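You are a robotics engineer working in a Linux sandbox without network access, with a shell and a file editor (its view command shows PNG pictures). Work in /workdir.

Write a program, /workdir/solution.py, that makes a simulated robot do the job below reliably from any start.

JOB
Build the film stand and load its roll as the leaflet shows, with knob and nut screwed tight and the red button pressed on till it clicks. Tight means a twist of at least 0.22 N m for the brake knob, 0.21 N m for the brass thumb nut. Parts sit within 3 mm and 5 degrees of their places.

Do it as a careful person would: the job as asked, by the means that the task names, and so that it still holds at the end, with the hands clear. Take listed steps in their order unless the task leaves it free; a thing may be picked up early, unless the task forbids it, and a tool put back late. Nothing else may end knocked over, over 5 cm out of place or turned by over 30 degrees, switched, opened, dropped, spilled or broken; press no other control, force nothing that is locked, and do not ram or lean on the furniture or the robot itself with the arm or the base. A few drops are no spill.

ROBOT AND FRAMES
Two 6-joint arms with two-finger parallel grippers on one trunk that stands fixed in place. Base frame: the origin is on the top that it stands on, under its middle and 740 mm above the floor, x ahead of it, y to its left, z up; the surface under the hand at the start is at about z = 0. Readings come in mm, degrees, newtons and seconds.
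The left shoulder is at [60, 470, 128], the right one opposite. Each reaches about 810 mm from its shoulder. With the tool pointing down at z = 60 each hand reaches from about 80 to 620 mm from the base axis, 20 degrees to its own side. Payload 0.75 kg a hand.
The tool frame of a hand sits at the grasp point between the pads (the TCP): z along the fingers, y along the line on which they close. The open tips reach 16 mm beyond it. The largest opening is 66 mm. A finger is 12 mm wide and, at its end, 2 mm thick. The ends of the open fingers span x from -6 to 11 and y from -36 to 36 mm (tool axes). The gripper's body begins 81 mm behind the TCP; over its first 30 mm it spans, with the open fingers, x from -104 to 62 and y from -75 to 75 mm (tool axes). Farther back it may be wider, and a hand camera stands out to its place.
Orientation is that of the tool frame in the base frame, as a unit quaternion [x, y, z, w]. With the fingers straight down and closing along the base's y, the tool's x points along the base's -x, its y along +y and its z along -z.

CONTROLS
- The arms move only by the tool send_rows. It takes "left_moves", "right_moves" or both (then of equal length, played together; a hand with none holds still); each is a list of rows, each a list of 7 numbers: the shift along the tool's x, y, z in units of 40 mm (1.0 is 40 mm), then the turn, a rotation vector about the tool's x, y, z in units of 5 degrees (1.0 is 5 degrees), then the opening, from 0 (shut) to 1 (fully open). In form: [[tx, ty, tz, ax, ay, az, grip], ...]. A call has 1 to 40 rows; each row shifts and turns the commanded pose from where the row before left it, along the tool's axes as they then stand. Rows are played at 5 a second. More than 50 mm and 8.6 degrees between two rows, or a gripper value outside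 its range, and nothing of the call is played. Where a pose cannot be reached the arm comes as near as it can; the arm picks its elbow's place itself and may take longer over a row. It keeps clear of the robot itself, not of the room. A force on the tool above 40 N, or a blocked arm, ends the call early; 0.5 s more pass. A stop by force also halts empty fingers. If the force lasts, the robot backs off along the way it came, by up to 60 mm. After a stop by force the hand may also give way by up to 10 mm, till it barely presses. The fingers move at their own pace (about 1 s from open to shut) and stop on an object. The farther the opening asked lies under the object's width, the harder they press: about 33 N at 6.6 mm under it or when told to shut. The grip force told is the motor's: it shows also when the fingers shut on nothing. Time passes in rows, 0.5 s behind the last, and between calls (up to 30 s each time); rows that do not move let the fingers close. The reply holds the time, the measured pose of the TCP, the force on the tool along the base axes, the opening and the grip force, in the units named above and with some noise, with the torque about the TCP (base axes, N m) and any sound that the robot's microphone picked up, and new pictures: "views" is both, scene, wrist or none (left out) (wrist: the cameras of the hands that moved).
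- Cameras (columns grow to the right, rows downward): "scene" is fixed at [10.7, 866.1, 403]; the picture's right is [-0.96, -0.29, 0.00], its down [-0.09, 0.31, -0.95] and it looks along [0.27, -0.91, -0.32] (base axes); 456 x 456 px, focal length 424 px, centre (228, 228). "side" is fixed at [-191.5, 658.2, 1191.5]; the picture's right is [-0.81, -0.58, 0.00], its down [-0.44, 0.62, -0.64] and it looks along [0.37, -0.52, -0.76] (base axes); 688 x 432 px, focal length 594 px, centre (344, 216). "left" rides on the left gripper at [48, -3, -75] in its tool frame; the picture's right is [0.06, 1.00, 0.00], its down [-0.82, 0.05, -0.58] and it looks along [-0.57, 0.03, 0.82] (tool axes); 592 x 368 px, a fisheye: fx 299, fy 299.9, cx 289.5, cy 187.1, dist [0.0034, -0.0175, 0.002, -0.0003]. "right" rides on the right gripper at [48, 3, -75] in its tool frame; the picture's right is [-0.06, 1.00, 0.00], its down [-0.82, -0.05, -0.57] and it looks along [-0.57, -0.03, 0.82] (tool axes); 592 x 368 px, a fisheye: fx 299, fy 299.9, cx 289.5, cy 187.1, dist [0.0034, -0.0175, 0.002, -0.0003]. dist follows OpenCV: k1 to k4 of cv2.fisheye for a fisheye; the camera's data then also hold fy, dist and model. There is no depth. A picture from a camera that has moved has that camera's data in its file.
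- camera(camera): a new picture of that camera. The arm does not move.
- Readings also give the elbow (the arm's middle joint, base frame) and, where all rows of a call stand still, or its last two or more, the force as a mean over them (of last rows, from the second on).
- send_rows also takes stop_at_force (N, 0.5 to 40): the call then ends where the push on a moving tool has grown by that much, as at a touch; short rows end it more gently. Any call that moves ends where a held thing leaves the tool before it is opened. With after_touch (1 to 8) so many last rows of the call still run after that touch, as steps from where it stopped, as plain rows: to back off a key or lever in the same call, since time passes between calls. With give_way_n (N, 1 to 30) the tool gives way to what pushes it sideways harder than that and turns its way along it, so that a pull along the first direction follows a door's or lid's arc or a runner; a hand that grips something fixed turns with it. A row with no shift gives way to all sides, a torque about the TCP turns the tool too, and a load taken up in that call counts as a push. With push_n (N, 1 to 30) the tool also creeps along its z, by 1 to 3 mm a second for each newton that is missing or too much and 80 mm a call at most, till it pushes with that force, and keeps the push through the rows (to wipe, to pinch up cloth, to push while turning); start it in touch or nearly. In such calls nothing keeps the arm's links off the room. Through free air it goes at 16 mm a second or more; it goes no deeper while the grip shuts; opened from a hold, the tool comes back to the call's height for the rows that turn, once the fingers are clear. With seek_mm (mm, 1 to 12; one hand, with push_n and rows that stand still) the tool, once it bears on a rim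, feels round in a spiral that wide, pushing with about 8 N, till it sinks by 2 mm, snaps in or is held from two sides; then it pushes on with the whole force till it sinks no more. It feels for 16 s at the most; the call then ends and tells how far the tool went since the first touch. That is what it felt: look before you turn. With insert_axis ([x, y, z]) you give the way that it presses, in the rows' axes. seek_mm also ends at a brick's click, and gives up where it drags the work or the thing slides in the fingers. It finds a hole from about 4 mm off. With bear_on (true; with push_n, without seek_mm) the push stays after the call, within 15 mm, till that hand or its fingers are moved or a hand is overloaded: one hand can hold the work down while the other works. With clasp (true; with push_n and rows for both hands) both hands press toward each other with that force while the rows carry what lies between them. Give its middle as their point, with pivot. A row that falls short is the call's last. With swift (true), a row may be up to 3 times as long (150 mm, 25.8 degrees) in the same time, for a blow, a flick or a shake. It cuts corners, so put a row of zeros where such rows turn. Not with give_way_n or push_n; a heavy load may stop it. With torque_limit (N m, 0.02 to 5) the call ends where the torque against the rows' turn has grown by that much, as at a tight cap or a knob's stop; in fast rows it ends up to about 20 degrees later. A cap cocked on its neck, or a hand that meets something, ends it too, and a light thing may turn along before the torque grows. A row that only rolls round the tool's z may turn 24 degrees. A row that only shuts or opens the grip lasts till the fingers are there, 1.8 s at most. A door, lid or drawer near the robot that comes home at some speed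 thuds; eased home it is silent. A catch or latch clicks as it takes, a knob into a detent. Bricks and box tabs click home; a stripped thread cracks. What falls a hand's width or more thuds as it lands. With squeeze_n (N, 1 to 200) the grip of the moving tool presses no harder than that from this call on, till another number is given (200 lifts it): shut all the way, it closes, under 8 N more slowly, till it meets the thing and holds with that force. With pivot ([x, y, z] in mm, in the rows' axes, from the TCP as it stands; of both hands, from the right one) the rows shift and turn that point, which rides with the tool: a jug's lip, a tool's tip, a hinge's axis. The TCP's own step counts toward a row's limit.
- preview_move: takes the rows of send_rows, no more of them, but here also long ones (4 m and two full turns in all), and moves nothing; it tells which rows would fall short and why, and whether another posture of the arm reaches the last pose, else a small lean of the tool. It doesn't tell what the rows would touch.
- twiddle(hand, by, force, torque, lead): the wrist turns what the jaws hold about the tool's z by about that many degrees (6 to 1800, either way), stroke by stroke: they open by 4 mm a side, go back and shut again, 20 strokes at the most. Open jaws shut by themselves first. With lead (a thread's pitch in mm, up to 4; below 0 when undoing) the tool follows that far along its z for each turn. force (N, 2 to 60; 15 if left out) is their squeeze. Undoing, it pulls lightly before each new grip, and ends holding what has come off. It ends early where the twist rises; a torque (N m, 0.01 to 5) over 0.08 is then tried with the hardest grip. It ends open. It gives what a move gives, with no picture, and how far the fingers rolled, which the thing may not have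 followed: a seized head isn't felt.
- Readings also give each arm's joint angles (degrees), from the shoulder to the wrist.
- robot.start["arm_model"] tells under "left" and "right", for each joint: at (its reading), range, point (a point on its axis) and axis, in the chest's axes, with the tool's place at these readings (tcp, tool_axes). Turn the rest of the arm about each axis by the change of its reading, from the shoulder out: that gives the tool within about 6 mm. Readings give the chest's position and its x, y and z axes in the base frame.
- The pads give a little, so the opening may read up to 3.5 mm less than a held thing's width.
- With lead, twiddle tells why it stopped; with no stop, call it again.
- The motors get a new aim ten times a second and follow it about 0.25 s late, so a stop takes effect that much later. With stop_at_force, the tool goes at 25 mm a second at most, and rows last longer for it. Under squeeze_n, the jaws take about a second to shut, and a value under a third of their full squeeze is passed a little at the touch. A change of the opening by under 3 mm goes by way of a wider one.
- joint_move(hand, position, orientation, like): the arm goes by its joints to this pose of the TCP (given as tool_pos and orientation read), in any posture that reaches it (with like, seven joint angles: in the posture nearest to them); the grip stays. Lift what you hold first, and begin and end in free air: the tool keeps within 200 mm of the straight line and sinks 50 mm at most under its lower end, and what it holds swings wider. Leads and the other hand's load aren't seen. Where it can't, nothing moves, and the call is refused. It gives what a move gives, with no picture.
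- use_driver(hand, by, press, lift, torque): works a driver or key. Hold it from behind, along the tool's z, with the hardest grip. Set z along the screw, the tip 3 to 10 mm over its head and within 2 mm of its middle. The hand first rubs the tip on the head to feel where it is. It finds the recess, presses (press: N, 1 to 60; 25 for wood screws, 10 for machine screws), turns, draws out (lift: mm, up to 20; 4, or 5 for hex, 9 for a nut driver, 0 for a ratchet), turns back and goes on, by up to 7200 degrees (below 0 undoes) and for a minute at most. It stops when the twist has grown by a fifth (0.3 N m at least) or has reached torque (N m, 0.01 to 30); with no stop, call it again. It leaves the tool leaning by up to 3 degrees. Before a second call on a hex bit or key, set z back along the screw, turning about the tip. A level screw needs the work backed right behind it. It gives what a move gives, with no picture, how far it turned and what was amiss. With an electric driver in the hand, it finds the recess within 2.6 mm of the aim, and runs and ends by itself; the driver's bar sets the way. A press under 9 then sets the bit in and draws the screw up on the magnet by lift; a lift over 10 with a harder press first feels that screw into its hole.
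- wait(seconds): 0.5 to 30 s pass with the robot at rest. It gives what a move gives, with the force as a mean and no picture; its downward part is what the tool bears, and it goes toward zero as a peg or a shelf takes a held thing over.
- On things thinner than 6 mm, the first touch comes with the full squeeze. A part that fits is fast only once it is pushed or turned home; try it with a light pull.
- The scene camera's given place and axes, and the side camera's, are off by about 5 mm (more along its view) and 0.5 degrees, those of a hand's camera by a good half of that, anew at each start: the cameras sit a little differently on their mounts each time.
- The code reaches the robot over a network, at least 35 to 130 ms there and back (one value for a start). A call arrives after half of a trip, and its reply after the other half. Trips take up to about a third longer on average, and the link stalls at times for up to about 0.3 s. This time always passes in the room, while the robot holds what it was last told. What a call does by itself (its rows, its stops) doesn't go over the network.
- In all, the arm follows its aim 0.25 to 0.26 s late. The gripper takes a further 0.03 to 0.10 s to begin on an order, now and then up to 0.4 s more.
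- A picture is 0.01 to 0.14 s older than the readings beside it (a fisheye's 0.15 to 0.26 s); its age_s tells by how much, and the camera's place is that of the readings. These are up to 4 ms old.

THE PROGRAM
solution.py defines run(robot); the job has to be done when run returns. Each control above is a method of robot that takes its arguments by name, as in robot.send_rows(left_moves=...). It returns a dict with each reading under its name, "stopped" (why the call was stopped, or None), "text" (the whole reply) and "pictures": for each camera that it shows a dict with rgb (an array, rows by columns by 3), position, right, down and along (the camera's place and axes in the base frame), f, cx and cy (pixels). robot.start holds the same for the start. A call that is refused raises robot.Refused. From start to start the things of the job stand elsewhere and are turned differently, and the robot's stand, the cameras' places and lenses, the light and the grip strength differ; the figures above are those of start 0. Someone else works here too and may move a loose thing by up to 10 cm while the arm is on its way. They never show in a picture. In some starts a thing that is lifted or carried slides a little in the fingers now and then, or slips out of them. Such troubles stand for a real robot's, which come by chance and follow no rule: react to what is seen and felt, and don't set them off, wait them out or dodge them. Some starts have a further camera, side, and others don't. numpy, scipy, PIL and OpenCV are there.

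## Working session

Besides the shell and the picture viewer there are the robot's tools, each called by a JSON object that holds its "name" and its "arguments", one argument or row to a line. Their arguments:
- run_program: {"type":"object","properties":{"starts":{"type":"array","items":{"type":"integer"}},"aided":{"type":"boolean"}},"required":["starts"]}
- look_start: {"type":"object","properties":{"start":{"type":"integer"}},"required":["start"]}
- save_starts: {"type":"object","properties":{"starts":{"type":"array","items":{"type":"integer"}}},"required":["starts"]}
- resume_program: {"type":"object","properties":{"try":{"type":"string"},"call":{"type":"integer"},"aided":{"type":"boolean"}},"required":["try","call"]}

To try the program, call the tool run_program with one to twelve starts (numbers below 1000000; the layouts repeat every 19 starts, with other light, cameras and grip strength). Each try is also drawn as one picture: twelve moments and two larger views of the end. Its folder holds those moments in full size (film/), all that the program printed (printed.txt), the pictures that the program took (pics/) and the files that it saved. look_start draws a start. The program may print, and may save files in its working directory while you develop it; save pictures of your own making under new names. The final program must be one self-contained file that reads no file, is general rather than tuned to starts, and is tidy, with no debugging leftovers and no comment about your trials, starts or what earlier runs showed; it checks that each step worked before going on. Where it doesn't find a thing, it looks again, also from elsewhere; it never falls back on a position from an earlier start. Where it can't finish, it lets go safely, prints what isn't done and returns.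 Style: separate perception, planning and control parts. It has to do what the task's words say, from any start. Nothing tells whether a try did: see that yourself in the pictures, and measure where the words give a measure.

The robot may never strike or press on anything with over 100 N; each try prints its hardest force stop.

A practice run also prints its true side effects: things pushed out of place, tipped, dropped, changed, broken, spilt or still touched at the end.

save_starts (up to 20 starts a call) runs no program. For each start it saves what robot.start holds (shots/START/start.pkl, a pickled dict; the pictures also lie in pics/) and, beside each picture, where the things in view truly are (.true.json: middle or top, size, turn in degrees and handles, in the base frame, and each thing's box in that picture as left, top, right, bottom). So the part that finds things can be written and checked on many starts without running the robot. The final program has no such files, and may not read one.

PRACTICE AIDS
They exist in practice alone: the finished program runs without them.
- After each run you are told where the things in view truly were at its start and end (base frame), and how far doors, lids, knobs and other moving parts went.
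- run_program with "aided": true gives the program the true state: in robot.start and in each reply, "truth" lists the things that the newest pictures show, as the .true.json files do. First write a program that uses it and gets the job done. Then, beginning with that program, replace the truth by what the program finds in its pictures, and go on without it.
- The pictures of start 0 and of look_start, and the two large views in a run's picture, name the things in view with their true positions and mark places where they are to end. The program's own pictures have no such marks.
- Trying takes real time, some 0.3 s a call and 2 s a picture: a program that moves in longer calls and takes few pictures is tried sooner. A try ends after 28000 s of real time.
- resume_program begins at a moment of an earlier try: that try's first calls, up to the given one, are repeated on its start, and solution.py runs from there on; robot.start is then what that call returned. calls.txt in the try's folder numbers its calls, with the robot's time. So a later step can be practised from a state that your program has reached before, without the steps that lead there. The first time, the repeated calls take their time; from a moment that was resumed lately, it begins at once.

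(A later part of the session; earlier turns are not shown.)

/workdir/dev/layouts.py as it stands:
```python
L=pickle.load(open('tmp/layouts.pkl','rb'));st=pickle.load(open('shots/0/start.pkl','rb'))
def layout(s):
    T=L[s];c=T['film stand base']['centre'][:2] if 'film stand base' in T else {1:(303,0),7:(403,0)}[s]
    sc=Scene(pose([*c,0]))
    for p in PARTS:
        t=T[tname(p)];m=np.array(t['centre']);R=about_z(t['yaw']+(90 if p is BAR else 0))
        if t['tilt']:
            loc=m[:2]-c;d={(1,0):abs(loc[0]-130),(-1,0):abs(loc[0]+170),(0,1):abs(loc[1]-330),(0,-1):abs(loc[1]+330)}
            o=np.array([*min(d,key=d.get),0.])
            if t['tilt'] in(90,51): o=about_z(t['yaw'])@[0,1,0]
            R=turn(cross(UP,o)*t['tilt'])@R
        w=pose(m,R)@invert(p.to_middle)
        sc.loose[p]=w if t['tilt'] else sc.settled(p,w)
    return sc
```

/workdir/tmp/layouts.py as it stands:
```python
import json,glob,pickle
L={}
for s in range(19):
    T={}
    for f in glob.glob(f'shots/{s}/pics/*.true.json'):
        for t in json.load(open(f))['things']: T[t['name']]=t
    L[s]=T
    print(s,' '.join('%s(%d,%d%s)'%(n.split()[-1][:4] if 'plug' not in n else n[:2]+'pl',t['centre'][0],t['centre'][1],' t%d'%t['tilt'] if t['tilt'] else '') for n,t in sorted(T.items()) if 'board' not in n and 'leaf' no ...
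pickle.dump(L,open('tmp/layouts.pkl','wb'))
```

```bash
cd /workdir && cat src/g_job.py
```

```text
# ======================================================================================
# The job
# ======================================================================================

class Handler:
    """Moves the hands about the bench: to look for parts, to take them and to set them down."""
    PARKING = (330, 450, 260)
    LOOKOUTS = (((330, 110, 270), -50, 0), ((170, 190, 270), -10, -15), ((290, 230, 270), 0, -15),
                ((400, 230, 260), 0, -10), ((490, 250, 220), 10, 0))
    MOST_LOOKS = 14

    def __init__(self, robot):
        self.link, self.vision, self.scene = Link(robot), Vision(robot.start), None
        self.hands = {side: Hand(self.link, side, self.vision) for side in HANDS}
        self.parked = set()

    def planner(self, part=None):
        return Planner(self.scene, self.vision.calibrations, part)

    def _travel(self, hand, tool):
        end = hand.joints_for(tool)
        if self.scene is None:
            hand.travel([end])
        else:
            hand.travel(self.planner().route(hand.side, hand.joints, end, round(max(hand.width, hand.opening)), hand.load))

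    def go(self, hand, tool):
        """Take the hand to a pose by a clear route, once the other hand is out of the way."""
        for other in self.hands.values():
            if other is not hand:
                self.park(other)
        self.parked.discard(hand.side)
        self._travel(hand, tool)

    def park(self, hand):
        if hand.side not in self.parked:
            self._travel(hand, on_side(hand.side, self.PARKING))
            self.parked.add(hand.side)

    def look(self, hand):
        return self.vision.see(hand.shoot(), self.scene, hand.load)

    def look_round(self, spots, weights, part=None):
        """Views of the spots, each from where the weighty ones that have shown least so far show best."""
        while True:
            side, tool, shown = self.planner(part).lookout(self.vision.cameras, spots, weights)
            self.hands[side].opening = FULL_OPENING
            self.go(self.hands[side], tool)
            yield self.look(self.hands[side])
            weights = weights * (1 - 0.85 * shown)

    def survey(self):
        """Find the stand and the parts."""
        shots = []
        for side, hand in self.hands.items():
            self.vision.cameras[side].find_mount(self.link.robot.start["pictures"][side]["rgb"], FULL_OPENING)
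            for lookout in self.LOOKOUTS:
                self.go(hand, on_side(side, *lookout))
                shots.append(hand.shoot())
        self.scene, views = self.vision.first_scene(shots)
        find_parts(PARTS, views, self.scene)
        spots = self.scene.work_area()
        shown = [self.vision.cameras[shot.side].would_show(self.vision.tool_in(shot), spots, self.scene.parts()) for shot in shots]
        self._search(PARTS, spots, np.prod(1 - 0.85 * np.array(shown), axis=0), self.scene.stand[:3, 3], reach=350)

    def _search(self, parts, spots, weights, centre, reach):
        """Look round till the parts are found, most of all within reach of the centre."""
        near = np.exp(-0.5 * (np.linalg.norm((spots - centre)[:, :2], axis=1) / reach) ** 2)
        views = self.look_round(spots, weights * (0.02 + near))
        for _ in range(self.MOST_LOOKS):
            if all(part in self.scene.loose for part in parts):
                return
            find_parts(parts, [next(views)], self.scene)

    def search(self, part):
        spots = self.scene.work_area()
        self._search([part], spots, np.ones(len(spots)), self.scene.last_seen.get(part, self.scene.stand[:3, 3]), reach=80)
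        if part not in self.scene.loose:
            raise Trouble("it is nowhere to be seen")

    def close_in(self, part, plan):
        """Look at the part from where the plan goes in. Gives the plan fitted to it; None if it has to be made anew."""
        hand, expected = self.hands[plan.side], self.scene.loose[part]
        hand.opening = FULL_OPENING
        self.go(hand, hover_over(plan.tool))
        view = self.look(hand)
        sighting = sight(part, expected, [view], self.scene, 5, 6)
        if sighting.support < 0.62:
            self.scene.forget(part)
            find_parts([part], [view], self.scene)
            return None
        self.scene.loose[part] = sighting.pose
        tool = follow(part, plan.tool, expected, sighting.pose)
        change = max(np.linalg.norm(part.middle(sighting.pose) - part.middle(expected)), np.linalg.norm(difference(plan.tool, tool)[3:]))
        if change < 2.5 or (change < 8 and self.planner(part).pick_cost(plan.side, plan.load, tool) is not None):
            return replace(plan, tool=tool)
        return None

    def grip(self, plan):
        """Go in from the hover and close on the part."""
        hand, part = self.hands[plan.side], plan.load.part
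        hand.opening = plan.load.opening(Planner.PICK_PLAY)
        hand.glide(plan.tool @ pose(-UP * 30), learn=True)
        hand.glide(plan.tool @ pose(-UP * 12), pace=6, learn=True)
        hand.glide(plan.tool, pace=4)
        if distance(hand.tool, plan.tool) > 3:
            hand.settle(plan.tool, PAD_MIDDLE, sideways=3, upright=2, tries=3)
        if distance(hand.tool, plan.tool) > 5:
            raise Trouble("the fingers do not get round it")
        load = replace(plan.load, pose=invert(hand.tool) @ plan.tool @ plan.load.pose)
        load.pose[1, 3] -= part.middle(load.pose)[1]
        hand.set_opening(0)
        if not -4.5 < hand.width - load.width < (7 if part is KNOB else 2):
            raise Trouble("the fingers did not close on it")
        hand.load = load
        self.scene.forget(part)
        return hand

    def inspect_load(self, hand):
        """See how the part sits in the fingers; tells whether it could be made out."""
        view = self.look(hand)
        load, support = fit_load(hand.load, view, hand.tool, self.scene.rods())
        if support > 0.58:
            hand.load = load
        return support > 0.58

    @staticmethod
    def release(hand):
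        opening, hand.load = hand.load.opening(Planner.RELEASE_PLAY), None
        hand.relax()
        hand.set_opening(opening)

    def set_down(self, hand, where):
        part = hand.load.part
        self.go(hand, raised(hand.load.tool_for(where), 35))
        self.inspect_load(hand)
        goal = follow(part, hand.tool, hand.held, where)
        hand.glide(raised(goal, 14), learn=True)
        hand.glide(goal, pace=3, push=3)
        self.release(hand)
        self.scene.loose[part] = where
        hand.glide(hover_over(goal))

    def back_off(self, hand):
        """Draw the hand up out of whatever it is in; a part that it holds comes off its rod."""
        height = 45.0
        if hand.load and self.scene.ground(hand.held[:3, 3]) == PLATE_TOP:
            height = hand.load.part.place[2] + entry_height(hand.load.part) + Planner.OVER_ROD - hand.held[2, 3]
        elif not hand.load and hand.opening < hand.width + 3:
            hand.set_opening(min(FULL_OPENING, hand.width + 12))
        hand.relax()
        for rise in np.arange(height, 0, -10):
            if self.planner().posture(hand.side, raised(hand.tool, rise)) is not None:
                hand.glide(raised(hand.tool, rise))
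                break


class Job(Handler):
    """Builds the stand, part by part."""
    MOST_STEPS, MOST_TROUBLES = 30, 7
    FREE_TWIST, TWIST_MARGIN = 0.13, 0.18

    def __init__(self, robot):
        super().__init__(robot)
        self.checked, self.tight = set(), set()

    def build(self):
        self.survey()
        for k, part in enumerate(PARTS):
            if self.would_be_shut_in(part, PARTS[:k]):
                self.persist(part, self.move_aside, lambda part, before=PARTS[:k]: not self.would_be_shut_in(part, before))
        for part in PARTS:
            self.persist(part, self.advance, self.is_done)

    def persist(self, part, take_step, is_reached):
        """Take steps with a part till the aim is reached, setting things right after each trouble."""
        troubles = 0
        for _ in range(self.MOST_STEPS):
            try:
                take_step(part)
            except Trouble as trouble:
                print(f"{part.name}: {trouble}")
                troubles += 1
                self.recover()
            if is_reached(part):
                return
            if troubles == self.MOST_TROUBLES:
                break
        raise Trouble(f"no way on was found with the {part.name}")

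    def recover(self):
        """Get the hands free and empty."""
        for hand in self.hands.values():
            for _ in range(0 if hand.side in self.parked else 3):
                try:
                    self.free(hand)
                    break
                except Trouble as trouble:
                    print(f"{hand.side} hand: {trouble}")

    def free(self, hand):
        if hand.load and hand.has_lost_load:
            part, held, hand.load = hand.load.part, hand.held, None
            self.scene.last_seen[part] = part.middle(held)
            if np.hypot(*(held - self.scene.place_of(part))[:2, 3]) < 20:
                self.scene.mounted[part] = self.scene.place_of(part)
        self.back_off(hand)
        if hand.load:
            self.set_down(hand, self.planner(hand.load.part).resting_place(hand.side, hand.load))

    def would_be_shut_in(self, part, before):
        """Whether the part lies so near the stand that it cannot be taken once the parts before it are on."""
        where = self.scene.loose.get(part)
        if where is None or distance(where, self.scene.stand) > 160:
            return False
        later = Planner(self.scene.with_mounted(before), self.vision.calibrations, part)
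        return not later.can_take(where) and self.planner(part).can_take(where)

    def move_aside(self, part):
        self.carry(part, self.planner(part).by_stopover(self.scene.loose[part]))

    def is_done(self, part):
        if part not in self.checked or self.scene.height_on_rod(part) > 1:
            return False
        return part in self.tight or part not in FASTENERS

    def advance(self, part):
        """Take the next step with the part, by where it is now."""
        if part in self.scene.loose:
            planner, where = self.planner(part), self.scene.loose[part]
            self.carry(part, planner.direct(where) or planner.by_stopover(where))
        elif part not in self.scene.mounted:
            self.search(part)
        elif part not in self.checked:
            self.check(part)
        elif part.torque:
            self.screw(part)
        else:
            self.push_home(part)

    def carry(self, part, plan):
        """Take a loose part to its rod, or to its stopover."""
        if not plan:
            self.scene.forget(part)
            raise Trouble("there is no way to take it")
        if plan := self.close_in(part, plan):
            hand = self.grip(plan)
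            hand.glide(raised(hand.tool, 40))
            if plan.stopover is None:
                self.mount(hand)
            else:
                self.set_down(hand, plan.stopover)

    def line_up(self, hand):
        """Hold the load over its rod. Gives the choice of its place, and the tool's pose that would put it there."""
        part, choice = hand.load.part, None
        for _ in range(3):
            before, choice = hand.load, self.planner(part).mount(hand.side, hand.load) or choice
            if not choice:
                raise Trouble("it cannot be put on as it is held")
            self.go(hand, raised(before.tool_for(choice.where), entry_height(part) + Planner.OVER_ROD))
            if not self.inspect_load(hand):
                raise Trouble("it does not show in the fingers")
            if distance(before.pose, hand.load.pose) < 4 and angle_between(before.pose[:3, 2], hand.load.pose[:3, 2]) < 5:
                break
        return choice, follow(part, hand.tool, hand.held, choice.where)

    @staticmethod
    def enter(hand, goal):
        """Bring the load into its close fit, feeling for the hole if it lands on the rim; tells whether it went in."""
        part = hand.load.part
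        gate, (plunge, needed) = raised(goal, fit_height(part)), (9, 1.5) if part in FASTENERS else (12, 3.5)
        in_below = part.place[2] + fit_height(part) - needed
        if fit_height(part) < entry_height(part):
            hand.glide(raised(gate, 16), pace=6, learn=True)
        hand.settle(raised(gate, 7), hand.load.pose[:3, 3], sideways=0.7)
        hand.glide(raised(gate, -plunge), pace=3, start=raised(gate, 7))
        if hand.held[2, 3] > in_below:
            hand.glide(raised(gate, 3))
            hand.seek(force=6, reach=5)
        return hand.held[2, 3] < in_below

    def seat(self, hand, goal, drop):
        """Bring the load as far down its rod as the fingers can, let go and draw up."""
        part = hand.load.part
        height = THREAD_LENGTH if part.torque else drop
        hand.glide(raised(goal, height), pace=6)
        for force in () if drop else (8, 14, 20, 26, 32) if part is BUTTON else (6,):
            if "click" not in self.link.sounds:
                hand.glide(raised(goal, height - 1), push=force)
        if part is BUTTON and "click" in self.link.sounds:
            self.tight.add(part)
        self.scene.mounted[part] = raised(self.scene.place_of(part), THREAD_LENGTH * bool(part.torque))
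        self.release(hand)
        hand.glide(raised(goal, entry_height(part) + Planner.OVER_ROD), pace=12)

    def mount(self, hand):
        self.link.sounds = ""
        for _ in range(4):
            choice, goal = self.line_up(hand)
            if self.enter(hand, goal):
                return self.seat(hand, goal, choice.drop)
            self.back_off(hand)
        raise Trouble("it does not go onto its rod")

    def check(self, part):
        """See whether the part is on its rod, and how high: from where the hand is, then from elsewhere."""
        spots = apply(self.scene.mounted[part], part.skin * [1.3, 1.3, 1])
        here = (self.look(hand) for hand in self.hands.values() if hand.side not in self.parked)
        for view in itertools.islice(itertools.chain(here, self.look_round(spots, np.ones(len(spots)), part)), 4):
            if (where := find_on_rod(part, view, self.scene)) is not None:
                self.scene.mounted[part] = where
                self.checked.add(part)
                return
        self.scene.forget(part)
        self.tight.discard(part)
        raise Trouble("it does not show on its rod")

    def push_home(self, part):
        """Take hold of a part that has not gone home on its rod, and push it down."""
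        self.checked.discard(part)
        plan = self.planner(part).direct(self.scene.mounted[part])
        if not plan:
            raise Trouble("it has not gone home, and the fingers cannot get at it")
        drop = self.planner(part).mount(plan.side, plan.load).drop
        goal = raised(plan.tool, -self.scene.height_on_rod(part))
        self.hands[plan.side].opening = FULL_OPENING
        self.go(self.hands[plan.side], hover_over(plan.tool))
        self.look(self.hands[plan.side])
        self.seat(self.grip(plan), goal, drop)

    @staticmethod
    def regrip(hand, part, centre):
        """Open, turn the wrist back by whole lobes of the knob without touching, and grip anew on the rod's axis."""
        hand.set_opening(turning_opening(part))
        upright = pose(centre, swing(hand.tool[:3, 2], -UP) @ hand.tool[:3, :3])
        back = KNOB.period * ((hand.joints[5] + 160) // KNOB.period)
        hand.glide(raised(upright, 8))
        hand.roll(-back, pace=24)
        hand.settle(upright @ pose(rotation=about_z(-back)), (0, 0, 0), sideways=0.9, upright=2.5, tries=5)
        hand.set_opening(0)
        if hand.width < part.width - 6:
            raise Trouble("the fingers did not close on it")

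    def screw(self, part):
        """Run a part down its thread in long strokes, and then tighten it in small steps till the twist is well over its mark."""
        side, tool = self.planner().turning(part)
        hand, twists = self.hands[side], [0.0]
        self.checked.discard(part)
        hand.opening = turning_opening(part)
        self.go(hand, raised(tool, 10))
        self.look(hand)
        for _ in range(45):
            if hand.opening or hand.joints[5] > 152:
                self.regrip(hand, part, tool[:3, 3])
            if twists[-1] < self.FREE_TWIST:
                hand.roll(153 - hand.joints[5], pace=16, torque_limit=self.FREE_TWIST + 0.02)
            twists.append(hand.twist_on(5))
            if np.mean(twists[-2:]) > part.torque + self.TWIST_MARGIN:
                self.tight.add(part)
                self.scene.mounted[part] = self.scene.place_of(part)
                hand.relax()
                hand.set_opening(turning_opening(part))
                return hand.glide(raised(hand.tool, 10))
        raise Trouble("it does not get tight")

    def stand_clear(self):
        """Put down whatever is held, and take the hands away."""
        if any(hand.load for hand in self.hands.values()):
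            self.recover()
        for hand in self.hands.values():
            try:
                if hand.load:
                    self.release(hand)
                self.park(hand)
            except Trouble as trouble:
                print(f"The {hand.side} hand could not be parked: {trouble}")


def run(robot):
    job = Job(robot)
    try:
        job.build()
        print("The film stand is built and loaded.")
    except Trouble as trouble:
        print(f"Stopped: {trouble}. Not done:", ", ".join(part.name for part in PARTS if not job.is_done(part)))
    job.stand_clear()
```

```bash
cd /workdir && cat src/f_control.py dev/harness.py build.py
```

```text
# ======================================================================================
# Control
# ======================================================================================

class Link:
    """The robot, its newest readings, and the sounds that it has heard."""

    def __init__(self, robot):
        self.robot, self.reading, self.sounds = robot, robot.start, ""

    def call(self, name, **arguments):
        try:
            reply = getattr(self.robot, name)(**arguments)
        except self.robot.Refused as refusal:
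            raise Trouble(f"{name} was refused: {refusal}") from refusal
        if "clock" in reply:
            self.reading = reply
        self.sounds += str(reply.get("heard", ""))
        return reply


def portions(start, end):
    """The steps from one pose to another, each short enough for a row."""
    span = difference(start, end)
    count = 1 + int(max(np.linalg.norm(span[:3]) / 48, np.linalg.norm(span[3:]) / 8.4))
    poses = [between(start, end, k / count) for k in range(count + 1)]
    return [difference(a, b) for a, b in zip(poses, poses[1:])]


class Hand:
    """Moves one hand to true poses, allowing for the sag and the friction of its joints."""
    SAG = np.array([0, 0.14, 0.13, 0.9, 0.45, 4.0])
    FRICTION = np.array([0.12, 0.62, 0.52, 0.23, 0.24, 0.23])
    RUN_UP = np.array([0.8, 0.8, 1.0, 0.8, 0.8, 0.8])
    MOST_ROWS = 40

    def __init__(self, link, side, vision):
        self.link, self.side, self.vision, self.arm = link, side, vision, vision.arms[side]
        self.command, self.opening, self.load = None, FULL_OPENING, None
        self.lead, self.bias = np.zeros(6), np.zeros(6)

    @property
    def calibration(self):
        return self.vision.calibrations[self.side]

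    @property
    def joints(self):
        return self.arm.joints_of(self.link.reading)

    @property
    def tool(self):
        return self.calibration.true_pose(self.joints)

    @property
    def width(self):
        return self.link.reading[f"{self.side}_width"]

    @property
    def held(self):
        """The pose of the part in the fingers."""
        return self.tool @ self.load.pose

    @property
    def has_lost_load(self):
        return self.width < 0.6 * self.load.width

    def shoot(self):
        self.link.call("wait", seconds=0.5)
        picture = self.link.call("camera", camera=self.side)["pictures"][self.side]
        return Shot(self.side, picture["rgb"], self.joints, self.width)

    def _send(self, steps, **options):
        """Play steps of the tool. After a stop, or a move of the robot's own making, the command is not known."""
        rows = [[*(np.divide(six, [40, 40, 40, 5, 5, 5]).tolist()), self.opening / FULL_OPENING] for six in steps]
        command, self.command = self.command, None
        reply = self.link.call("send_rows", **{f"{self.side}_moves": rows}, **options)
        if self.load and self.has_lost_load:
            raise Trouble("it has slipped out of the fingers")
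        if reply["stopped"] and not options:
            raise Trouble(reply["stopped"])
        if not options:
            self.command = command
        return reply

    def _aim(self, joints, push=0.0):
        """The command that brings the arm to the joint angles, pushing straight down with so many newtons."""
        aim = joints - self.SAG * self.arm.weight_torques(joints, push) + self.lead * self.FRICTION + self.bias
        return self.arm.forward(aim)

    def relax(self):
        """Command the present pose outright: the hand stops pushing, and the rows that follow start from a known command."""
        self.lead, self.bias = np.zeros(6), np.zeros(6)
        command = self._aim(self.joints)
        self.link.call("joint_move", hand=self.side, position=command[:3, 3].tolist(), like=self.arm.as_read(self.joints),
                       orientation=Rotation.from_matrix(command[:3, :3]).as_quat().tolist())
        self.command = command

    def _follow(self, postures, push=0.0):
        """Pass through the postures, one to a row, each joint led in the way that it turns."""
        if self.command is None:
            self.relax()
        steps, last = [], self.joints
        for joints in [*postures, postures[-1]]:
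            turning = abs(joints - last) > 0.06
            self.lead = np.where(turning, np.sign(joints - last), self.lead)
            last = np.where(turning, joints, last)
            before, self.command = self.command, self._aim(joints, push)
            steps += portions(before, self.command)
        for first in range(0, len(steps), self.MOST_ROWS):
            self._send(steps[first:first + self.MOST_ROWS])

    def _learn(self, before, wanted):
        """Take in by how much the joints that moved have missed their aim."""
        self.bias -= 0.6 * np.clip(self.joints - wanted, -0.8, 0.8) * (abs(wanted - before) > 0.5)

    def travel(self, route):
        """Go through free air by the joints, at an even pace."""
        self.bias = np.zeros(6)
        corners = [self.joints, *route]
        fine = np.concatenate([np.linspace(a, b, 30) for a, b in zip(corners, corners[1:])])
        tools = [self.arm.forward(joints) for joints in fine]
        steps = np.array([difference(a, b) for a, b in zip(tools, tools[1:])]).reshape(-1, 2, 3)
        rows = np.r_[0, np.cumsum((np.linalg.norm(steps, axis=2) / [30, 6.2]).max(1) + 1e-6)]
        count = int(rows[-1]) + 1
        marks = np.r_[0.4, np.arange(1, count), count - 0.4, count] * rows[-1] / count
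        self._follow(np.transpose([np.interp(marks, rows, column) for column in fine.T]))

    def joints_for(self, tool):
        joints = self.calibration.joints_for(tool)
        if joints is None:
            raise Trouble("the pose is out of reach")
        return joints

    def glide(self, target, pace=10.0, start=None, learn=False, push=0.0):
        """Go straight to a pose, at so many mm to a row. Only a move that touches nothing can teach about the joints."""
        start, before = self.tool if start is None else start, self.joints
        span = difference(start, target)
        count = 1 + int(max(np.linalg.norm(span[:3]) / pace, np.linalg.norm(span[3:]) / 5))
        postures = [self.joints_for(between(start, target, (k + 1) / count)) for k in range(count)]
        self._follow(postures, push)
        if learn:
            self._learn(before, postures[-1])

    def settle(self, target, point, sideways, upright=np.inf, tries=4):
        """Step down onto a pose, anew until a point of the tool is near enough to its place.

        Every joint takes a distinct step, in the way that it will go on turning, as only that lands alike each time.
        """
        wanted = self.joints_for(target)
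        downward = 2 * (self.joints_for(raised(target, -5)) - wanted)
        above = wanted - np.where(downward < 0, -1, 1) * np.maximum(abs(downward), self.RUN_UP)
        for left in reversed(range(tries)):
            self._follow([above, above, above, wanted])
            miss = apply(self.tool, point) - apply(target, point)
            if not left or (np.hypot(*miss[:2]) < sideways and abs(miss[2]) < upright):
                return miss
            self._learn(above, wanted)

    def set_opening(self, opening):
        self.opening = opening
        self._send(np.zeros((3, 6)))

    def seek(self, force, reach):
        """Feel downward for a hole, and push on into it."""
        down = self.tool[:3, :3].T @ -UP
        return self._send(np.zeros((2, 6)), push_n=force, seek_mm=reach, insert_axis=down.tolist())

    def roll(self, angle, pace, **options):
        """Turn the wrist about the tool's z, clockwise as seen from behind, by so many degrees to a row."""
        count = 1 + int(abs(angle) / pace)
        if self.command is not None:
            self.command = self.command @ pose(rotation=about_z(angle))
        return self._send([[0, 0, 0, 0, 0, angle / count]] * count + [[0] * 6] * 2, **options)

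    def twist_on(self, angle):
        """Roll on a little, and give the torque that then stands against the roll, in N m."""
        return -np.dot(self.roll(angle, pace=3)[f"{self.side}_wrist_torque"], self.tool[:3, 2])
import pickle,io,time,traceback,os,zlib
np.set_printoptions(precision=1,suppress=True,linewidth=190)
TN={'film roll':'bundling film roll','red button':'film catch button'}
def tname(p): return TN.get(p.name,p.name)
LOG=open('trace.txt','w')
def say(*a): print(*a,file=LOG,flush=True)
class Spy:
    def __init__(s,robot): s._r=robot;s.start=robot.start;s.Refused=robot.Refused;s.n=0;s.truth={};s.f=open('log.pkl','wb');s.put('start',{},robot.start)
    def put(s,*e): pickle.dump(e,s.f);s.f.flush()
    def __getattr__(s,name):
        def f(**kw):
            r=getattr(s._r,name)(**kw);s.n+=1;s.put(name,kw,r)
            for t in r.get('truth') or []: s.truth[t['name']]=t
            if r.get('stopped') or r.get('heard'): say('   [%d %s stopped: %s heard: %s]'%(s.n,name,r['stopped'],r.get('heard')))
            return r
        return f
class P_(pickle.Pickler):
    def persistent_id(s,o):
        if isinstance(o,Part): return ('part',o.name)
        if isinstance(o,Spy): return ('robot',)
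        if isinstance(o,type) and globals().get(o.__name__) is o and o.__module__==Part.__module__: return ('cls',o.__name__)
    def reducer_override(s,o):
        if not isinstance(o,type) and type(o).__module__==Part.__module__ and not isinstance(o,(Part,Spy)) and hasattr(o,'__dict__'):
            import copyreg
            return (copyreg._reconstructor,(type(o),object,None),{k:v for k,v in o.__dict__.items() if k!='_free_round'})
        return NotImplemented
class U_(pickle.Unpickler):
    def persistent_load(s,k):
        return {'part':lambda:next(p for p in PARTS if p.name==k[1]),'robot':lambda:s.robot,'cls':lambda:globals()[k[1]]}[k[0]]()
def checkpoint(job,tag=''):
    n=job.link.robot.n;b=io.BytesIO();keep=[(c.lens,c.lens.sight) for c in job.vision.cameras.values()]
    for l,_ in keep: l.sight=None
    P_(b).dump(job);open('cp_%d.z'%n,'wb').write(zlib.compress(b.getvalue(),1))
    for l,v in keep: l.sight=v
    say('CP',n,tag,'t',job.link.reading['clock'],'cpu %.0f'%time.process_time(),time.strftime('%H:%M:%S'))
def restore(spy,run,n):
    u=U_(io.BytesIO(zlib.decompress(open('/workdir/runs/%s/cp_%d.z'%(run,n),'rb').read())));u.robot=spy;job=u.load();spy.n=n
    if 'clock' in spy.start: job.link.reading=spy.start
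    JOB[0]=job;return job
def truth_of(part):
    t=JOB[0].link.robot.truth.get(tname(part));return t and (t['centre'],t['tilt'])
def note(r): return [l for l in r['text'].splitlines() if not l.startswith(('left','right','chest','clock'))]
JOB=[None]
def N(): return 'n%d'%JOB[0].link.robot.n
def trace(cls,name,show,before=None):
    raw=cls[name] if isinstance(cls,dict) else cls.__dict__[name];f=raw.__func__ if isinstance(raw,staticmethod) else raw
    def g(*a,**k):
        if before: before(*a,**k)
        r=f(*a,**k);t=show(r,*a,**k) if show else None
        if t is not None: say('  ',name,N(),t)
        return r
    if isinstance(cls,dict): cls[name]=g
    else: setattr(cls,name,staticmethod(g) if isinstance(raw,staticmethod) else g)
def off(hand): return hand.held[:3,3]-apply(JOB[0].scene.stand,hand.load.part.place)
def F(hand): return np.array(hand.link.reading[hand.side+'_wrist_force'])
def where_(p,sc): return '%s %s t%.0f'%(p.name,p.middle(sc.loose[p]),angle_between(sc.loose[p][:3,2],UP)) if p in sc.loose else p.name+' MISSING'
def hold_(l): return 'b%.0f h%.0f'%(np.degrees(np.arctan2(l.pose[0,2],-l.pose[2,2])),apply(invert(l.pose),PAD_MIDDLE)[2])
trace(Job,'__init__',None,lambda s,r:JOB.__setitem__(0,s))
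trace(Hand,'settle',lambda r,s,*a,**k:'miss %s'%r)
trace(Hand,'seek',lambda r,s,*a,**k:'%s %s'%(off(s),note(r)[:1]))
trace(Hand,'twist_on',lambda r,s,a:'%.2f q6 %.0f w %.1f z %.1f'%(r,s.joints[5],s.width,s.tool[2,3]-143))
trace(Job,'enter',lambda r,h,g:'%s off %s fit %.1f F %s'%(r,off(h),fit_height(h.load.part),F(h)))
trace(Handler,'release',None,lambda h:say('   release',N(),off(h),F(h)))
trace(Handler,'grip',lambda r,s,p:'w %.1f/%.1f miss %s'%(r.width,p.load.width,r.tool[:3,3]-p.tool[:3,3]))
trace(Handler,'close_in',lambda r,s,p,plan:'%s %s true %s'%('ok' if r else 'REPLAN',where_(p,s.scene),truth_of(p)),lambda s,p,plan:say('   plan',plan.side,hold_(plan.load),'c%.1f'%plan.cost,'' if plan.stopover is None else 'STOP %s'%plan.stopover[:3,3]))
trace(globals(),'fit_load',lambda r,l,v,t,sc:'%.2f %s moved %s reg %s true %s'%(r[1],hold_(r[0]),difference(l.pose,r[0].pose),v.registered,truth_of(l.part)))
trace(globals(),'find_on_rod',lambda r,p,v,sc:'%s true %s'%(None if r is None else '%.1f'%(r[2,3]-p.place[2]),truth_of(p)))
trace(globals(),'find_parts',lambda r,ps,v,sc:'; '.join(where_(p,sc) for p in ps))
for step_ in ('advance','move_aside'): trace(Job,step_,None,lambda s,p,step_=step_:checkpoint(s,step_+' '+p.name))
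trace(Job,'recover',None,lambda s:say('RECOVER',N(),traceback.format_exc().splitlines()[-1]))
real_run=run
def run(robot):
    spy=Spy(robot)
    try: experiment(spy) if 'experiment' in globals() else real_run(spy)
    except Exception: print(traceback.format_exc()[-1200:]);say(traceback.format_exc())
    import resource;say('END',N(),'cpu %.0f'%time.process_time(),'MB',resource.getrusage(0).ru_maxrss//1024,time.strftime('%H:%M:%S'))
import glob,sys
s=''.join(open(f).read() for f in sorted(glob.glob('/workdir/src/*.py')))
if len(sys.argv)>1: s+='\n'+open('/workdir/dev/harness.py').read()+'\n'+'\n'.join(open(f).read() for f in sys.argv[1:])
open('/workdir/solution.py','w').write(s);compile(s,'solution.py','exec');print(len(s.splitlines()),'lines')
```

```bash
cd /workdir && cat src/e_plan.py; cat tmp/t21.py
```

```text
# ======================================================================================
# Planning
# ======================================================================================

class Room:
    """The bodies round a hand, and the table under them."""
    PLENTY = 12.0

    def __init__(self, bodies, table=True):
        self.table = table
        self.boxes = [(body, body.skin().min(0), body.skin().max(0)) for body in bodies]

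    def clearance(self, points, needed):
        """The least room that is left over round the points, up to PLENTY."""
        least = min(self.PLENTY, (points[:, 2] - needed).min() if self.table else np.inf)
        reach = needed[:, None] + self.PLENTY
        below, above = points - reach, points + reach
        lowest, highest = below.min(0), above.max(0)
        for body, low, high in self.boxes:
            if least < 0:
                break
            if (highest > low).all() and (lowest < high).all():
                near = ((above > low) & (below < high)).all(1)
                if near.any():
                    least = min(least, (body.gap(points[near]) - needed[near]).min())
        return least


@dataclass
class Choice:
    """A pose for a part, what it costs, and how far above it the fingers have to let go."""
    cost: float
    where: np.ndarray
    drop: float = 0.0


def cheapest(choices):
    return min((choice for choice in choices if choice.cost is not None), key=lambda choice: choice.cost, default=None)


@dataclass
class Plan:
    """Which hand takes a part and how; and where it is set down on the way, if it has to be."""
    cost: float
    side: str
    load: Load
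    tool: np.ndarray
    stopover: np.ndarray = None


@functools.cache
def loads_of(part):
    """The ways of holding a part, as (cost, load), the best first."""
    low, high = part.band
    line = UP * np.arange(low + 0.25, high, 0.5)[:, None]
    pitches = (0, 12, 24, 36, 48, 60, 75, 90) + (() if part.reversible else (110, 135, 155, 180))
    sides = [(90 if part is BAR else 0, part.width, 0.0)] + [(30, 43.0, 1.0)] * (part is KNOB)
    found = []
    for pitch, height, (spin, width, cost) in itertools.product(
            sorted({sign * pitch for pitch in pitches for sign in (1, -1)}),
            np.arange(low - 6, high + 6, max(1.5, (high - low) / 8)), sides):
        tool = pose(UP * height, about_z(spin) @ about_y(-pitch) @ FINGERS_DOWN) @ pose(-PAD_MIDDLE)
        load = Load(part, invert(tool), width)
        x, _, z = apply(load.pose, line).T
        back, front, _ = finger_section(z)
        contact = 0.5 * ((z < FINGER_TIP - 0.5) & (z > -20) & (x > back) & (x < front)).sum()
        gripper, _ = gripper_surface(2 + (2 * part.radius if part.period else width))
        if contact > 4.5 and load.body(np.eye(4)).gap(gripper).min() > 0.9:
            lever = abs(height - part.height / 2) * (0.01 + abs(np.sin(np.radians(pitch))) / 40)
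            found.append((cost + 8 / contact + lever + abs(pitch) / 30, load))
    return sorted(found, key=lambda entry: entry[0])


def follow(part, tool, before, after):
    """The tool pose moved as the part has moved; a turn after which the part looks alike does not count."""
    if part.period:
        spin = difference(before, after)[5]
        return after @ pose(rotation=about_z(-part.period * round(spin / part.period))) @ invert(before) @ tool
    middle = part.middle(before)
    return shifted(turned_about(tool, middle, swing(before[:3, 2], after[:3, 2])), part.middle(after) - middle)


def hover_over(tool):
    """The pose from which the hand looks at a part and goes in to take it."""
    return tool @ pose(-UP * 55)


def turning_opening(part):
    """The opening at which the fingers swing round a screwed part without touching it."""
    return round(2 * part.radius + 16)


def strain(joints):
    """How awkward a posture is: the arm stretched, or the wrist straight or wound up."""
    return max(0, 50 - joints[2]) / 20 + max(0, 40 - joints[4]) / 15 + (joints[3] / 90) ** 2 + (joints[5] / 150) ** 2


class Planner:
    """Finds holds, postures and routes in the scene, for handling one part."""
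    PICK_PLAY, RELEASE_PLAY = 8.0, 5.0
    OVER_ROD, LONGEST_DROP, CRUISING_HEIGHT, TURNING_HEIGHT = 14.0, 36.0, 115.0, 23.0

    def __init__(self, scene, calibrations, part=None):
        self.scene, self.calibrations, self.part = scene, calibrations, part
        self.room = Room(scene.bodies(but=part))
        self.surroundings = Room(scene.furniture() + scene.rods() + scene.parts(but=part), table=False)

    def posture(self, side, tool):
        joints = self.calibrations[side].joints_for(tool)
        return joints if self.calibrations[side].arm.allows(joints) else None

    def _surface(self, side, joints, tool, opening):
        """Points on the gripper and inside the arm, and the room that each needs."""
        points, needed = gripper_surface(opening)
        upper, fore, _, _ = self.calibrations[side].arm.links(joints)
        inside = np.vstack([apply(upper, UP * Arm.UPPER_ARM), apply(fore, UP * np.linspace(0, Arm.FOREARM, 7)[:, None])])
        return np.concatenate([apply(tool, points), inside]), np.r_[needed, np.full(len(inside), 52.0)]

    def _cost(self, side, tools, opening, rooms=()):
        """The cost of passing through the tool poses; None if one is out of reach or not clear."""
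        postures = []
        for tool in tools:
            postures.append(self.posture(side, tool))
            if postures[-1] is None:
                return None
        surfaces = []
        for joints, tool in zip(postures, tools):
            surfaces.append(self._surface(side, joints, tool, opening))
            if any(room.clearance(*surfaces[-1]) < 0 for room in (self.room, *rooms)):
                return None
        return max(map(strain, postures)) + (1 - self.surroundings.clearance(*surfaces[0]) / Room.PLENTY) ** 2

    def _can_let_go(self, side, load, tool):
        return all(self._cost(side, [tool], load.opening(play)) is not None for play in (self.RELEASE_PLAY, 0))

    def pick_cost(self, side, load, tool):
        """The cost of going in to take the part at that pose of the tool; None if it cannot be done."""
        if tool[2, 2] > -0.45:
            return None
        way = [tool, between(tool, hover_over(tool), 0.4), hover_over(tool), raised(tool, 40)]
        cost = self._cost(side, way, load.opening(self.PICK_PLAY), [Room([load.body(tool)], table=False)])
        return None if cost is None else cost + 2 * abs(tool[2, 1])

    def pick(self, side, load, where):
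        """The best turn of a lying part's frame for taking it with that hold."""
        turns = [where @ pose(rotation=about_z(spin)) for spin in np.arange(0, 360, self.part.period or 15)]
        return cheapest(Choice(self.pick_cost(side, load, load.tool_for(turned)), turned) for turned in turns)

    def mount(self, side, load):
        """The best turn of the part for putting it on its rod."""
        choices, entry = [], entry_height(self.part)
        for spin in range(0, 360, 180 if self.part is BAR else 15):
            where = self.scene.place_of(self.part) @ pose(rotation=about_z(spin))
            tool, opening = load.tool_for(where), load.opening(self.RELEASE_PLAY)
            top = raised(tool, entry + self.OVER_ROD)
            if self.posture(side, top) is None:
                continue
            drops = np.arange(0, self.LONGEST_DROP + 1, 3) if self.part in SLIDING_PARTS else [0]
            drop = next((d for d in drops if self._can_let_go(side, load, raised(tool, d))), None)
            if drop is not None:
                cost = self._cost(side, [*(raised(tool, h) for h in np.arange(drop, entry, 25)), top], opening)
                if cost is not None:
                    choices.append(Choice(cost + drop / 40, where, drop))
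        return cheapest(choices)

    def set_down(self, side, load, spot, tilt):
        """The best pose for setting the part down at a spot, leaning by the tilt toward the hand's side."""
        choices, lean = [], load.pose[2, :3] * [1, 1, 0]
        axis = cross(UP, unit(lean)) if np.linalg.norm(lean) > 0.05 else load.pose[1, :3]
        for yaw in range(0, 360, 15):
            middle = pose(spot, about_z(yaw) @ turn(axis * tilt))
            where = self.scene.settled(self.part, middle @ invert(self.part.to_middle))
            tool = load.tool_for(raised(where, 1))
            way = [tool, raised(tool, 40), hover_over(tool)]
            choices.append(Choice(self._cost(side, way, load.opening(self.RELEASE_PLAY)), where))
        return cheapest(choices)

    def _frames(self, where):
        """The part's frame turned so that its y is level, and upside down as well where that is the same."""
        if not self.part.period and abs(where[2, 2]) < 0.999:
            where = where @ pose(rotation=about_z(np.degrees(np.arctan2(where[2, 1], where[2, 0]))))
        return [where] + [where @ pose(UP * self.part.height, about_y(180))] * int(self.part.reversible and where[2, 2] < 0.7)

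    def _picks(self, where):
        """The ways of taking the part, by the cost of their holds; each is worked out only when it is asked for."""
        for (cost, load), side, frame in itertools.product(loads_of(self.part), HANDS, self._frames(where)):
            yield cost, side, load, functools.cache(functools.partial(self.pick, side, load, frame))

    def can_take(self, where):
        return any(find_pick() for *_, find_pick in self._picks(where))

    def direct(self, where, first_found=False):
        """The best plan that takes the part from where it lies onto its rod in one hold."""
        best = None
        for cost, side, load, find_pick in self._picks(where):
            if best and (first_found or cost + 0.8 > best.cost):
                break
            pick = find_pick()
            mount = pick and self.mount(side, load)
            if mount and (not best or cost + pick.cost + mount.cost < best.cost):
                best = Plan(cost + pick.cost + mount.cost, side, load, load.tool_for(pick.where))
        return best

    def _free_spots(self):
        """Spots on the board with room round them, those that both hands reach well first."""
        spots = apply(self.scene.stand, np.mgrid[-135:91:25, -290:291:29, 30:31].reshape(3, -1).T)
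        plate = Body(PLATE, self.scene.stand)
        gaps = np.min([body.gap(spots - UP * 15) for body in (plate, *self.scene.furniture(), *self.scene.parts(self.part))], 0)
        spots = spots[gaps > max(self.part.radius, self.part.height / 2) + 25]
        spots = spots[np.argsort(np.linalg.norm((spots[:, :2] - (210, 0)) * (1, 0.8), axis=1))]
        chosen = []
        for spot in spots:
            if all(np.linalg.norm(spot - other) > 45 for other in chosen):
                chosen.append(spot)
        return chosen

    def by_stopover(self, where):
        """A plan that sets the part down where it can be taken anew: upright, or as nearly so as it can be."""
        spots = list(itertools.islice((spot for spot in self._free_spots()[:14]
                                       if self.direct(self.scene.settled(self.part, pose(spot)), first_found=True)), 5))
        picks, leaning = list(self._picks(where)), angle_between(where[:3, 2], UP)
        for tilt in [0] + [tilt for tilt in (30, 60, 90) if tilt < leaning - 35]:
            best = None
            for cost, side, load, find_pick in picks:
                if best and cost + 0.8 > best.cost:
                    break
                if angle_between(load.pose[2, :3], -UP) - tilt < 55 and (pick := find_pick()):
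                    down = next(filter(None, (self.set_down(side, load, spot, tilt) for spot in spots)), None)
                    if down and (not best or cost + pick.cost + down.cost < best.cost):
                        best = Plan(cost + pick.cost + down.cost, side, load, load.tool_for(pick.where), down.where)
            if best:
                return best
        return None

    def resting_place(self, side, load):
        """Where the hand can set down what it holds: upright, or as nearly so as it can be."""
        for tilt, spot in itertools.product((0, 30, 60, 90, 135, 180), self._free_spots()[:12]):
            if down := self.set_down(side, load, spot, tilt):
                return down.where
        raise Trouble("there is no place to set it down")

    def turning(self, part):
        """The hand that best turns a part on its rod, and the pose in which it grips it."""
        centre, turned = raised(self.scene.place_of(part), self.TURNING_HEIGHT)[:3, 3], self.scene.mounted[part][:3, :3]
        tools = [pose(centre, turned @ about_z(spin) @ FINGERS_DOWN) for spin in range(0, 360, 60)]
        best = cheapest(Plan(self._cost(side, [tool, raised(tool, 10)], turning_opening(part)), side, None, tool)
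                        for side in HANDS for tool in tools)
        if not best:
            raise Trouble("no hand can turn it")
        return best.side, best.tool

    def lookout(self, cameras, spots, weights):
        """The hand and the pose from which the spots show best by their weights, and how well each shows from there."""
        options = [(side, on_side(side, position, yaw, pitch=-15)) for side in HANDS for yaw in range(-90, 91, 45)
                   for position in itertools.product(range(120, 520, 95), range(20, 440, 100), (190, 260))]
        options.sort(key=lambda option: -cameras[option[0]].would_show(option[1], spots) @ weights)
        clear = (option for option in options if self._cost(option[0], [option[1], raised(option[1], -12)], FULL_OPENING) is not None)
        screens = self.scene.furniture() + self.scene.parts(but=self.part)
        return max(((side, tool, cameras[side].would_show(tool, spots, screens)) for side, tool in itertools.islice(clear, 24)),
                   key=lambda option: option[2] @ weights)

    def _lifted(self, arm, joints, height):
        """Postures with the tool that much higher: straight above, or else nearer to the shoulder or farther from it."""
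        tool = raised(arm.forward(joints), height)
        inward = unit((arm.shoulder - tool[:3, 3]) * [1, 1, 0])
        nearer = (arm.inverse(shifted(tool, inward * pull)) for pull in range(0, height + 1, 15))
        farther = (arm.inverse(shifted(tool, -inward * height * share)) for share in (0.4, 0.8))
        return [*itertools.islice(filter(arm.allows, nearer), 1), *filter(arm.allows, farther)]

    def _is_clear(self, side, start, end, opening, load, room_to_spare, lowest):
        arm = self.calibrations[side].arm
        span = difference(arm.forward(start), arm.forward(end))
        for joints in np.linspace(start, end, 2 + int(np.linalg.norm(span[:3]) / 15 + abs(end - start).max() / 8)):
            tool = self.calibrations[side].true_pose(joints)
            points, needed = self._surface(side, joints, tool, opening)
            if load:
                points, needed = np.concatenate([points, load.body(tool).skin()]), np.r_[needed, np.ones(len(load.part.skin))]
            if points[:, 2].min() < lowest or self.room.clearance(points, needed) < room_to_spare:
                return False
        return True

    def route(self, side, start, end, opening, load):
        """Postures that lead from one to the other: up, across and down."""
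        arm = self.calibrations[side].arm
        is_clear = functools.partial(self._is_clear, side, opening=opening, load=load)
        lowest = self.CRUISING_HEIGHT if distance(arm.forward(start), arm.forward(end)) > 70 else 0

        @functools.cache
        def above(k, height):
            foot = (start, end)[k]
            tops = (top for top in self._lifted(arm, foot, height)
                    if is_clear((3 * foot + top) / 4, top, room_to_spare=-2, lowest=0))
            return next(tops, None) if height else foot

        for heights in sorted(itertools.product((0, 25, 50, 80, 120, 170, 230), repeat=2), key=sum):
            first, second = above(0, heights[0]), above(1, heights[1])
            if first is not None and second is not None and is_clear(first, second, room_to_spare=7, lowest=lowest):
                return [first, second, end]
        raise Trouble("there is no clear route")
exec(open('dev/lib.py').read());exec(open('dev/layouts.py').read())
cal={h:Calibration(Arm(h,st)) for h in HANDS}
def desc(pl,plan):
    l=plan.load;b=np.degrees(np.arctan2(l.pose[0,2],-l.pose[2,2]));o='%s c%.1f b%d h%.0f'%(plan.side[0],plan.cost,round(b),apply(invert(l.pose),[4.5,0,8])[2])
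    if plan.stopover is not None: return o+' STOP(%d,%d,t%d)'%(*plan.stopover[:2,3],angle_between(plan.stopover[:3,2],UP))
    m=pl.mount(plan.side,l);return o+' d%d'%m.drop
for s in map(int,sys.argv[1:]):
    sc=layout(s);out=[];t0=time.time()
    for p in PARTS:
        t=time.time();o=p.name.split()[-1][:5]+':'
        for k in range(3):
            pl=Planner(sc,cal,p);plan=pl.direct(sc.loose[p]) or pl.by_stopover(sc.loose[p])
            if not plan: o+=' NONE';break
            o+=' '+desc(pl,plan)
            if plan.stopover is None: break
            sc.loose[p]=plan.stopover
        out.append(o+(' %.0fs'%(time.time()-t) if time.time()-t>3 else ''));del sc.loose[p];sc.mounted[p]=sc.place_of(p)
    print(s,sc.stand[:2,3],' | '.join(out),'%.0fs'%(time.time()-t0),flush=True)
```

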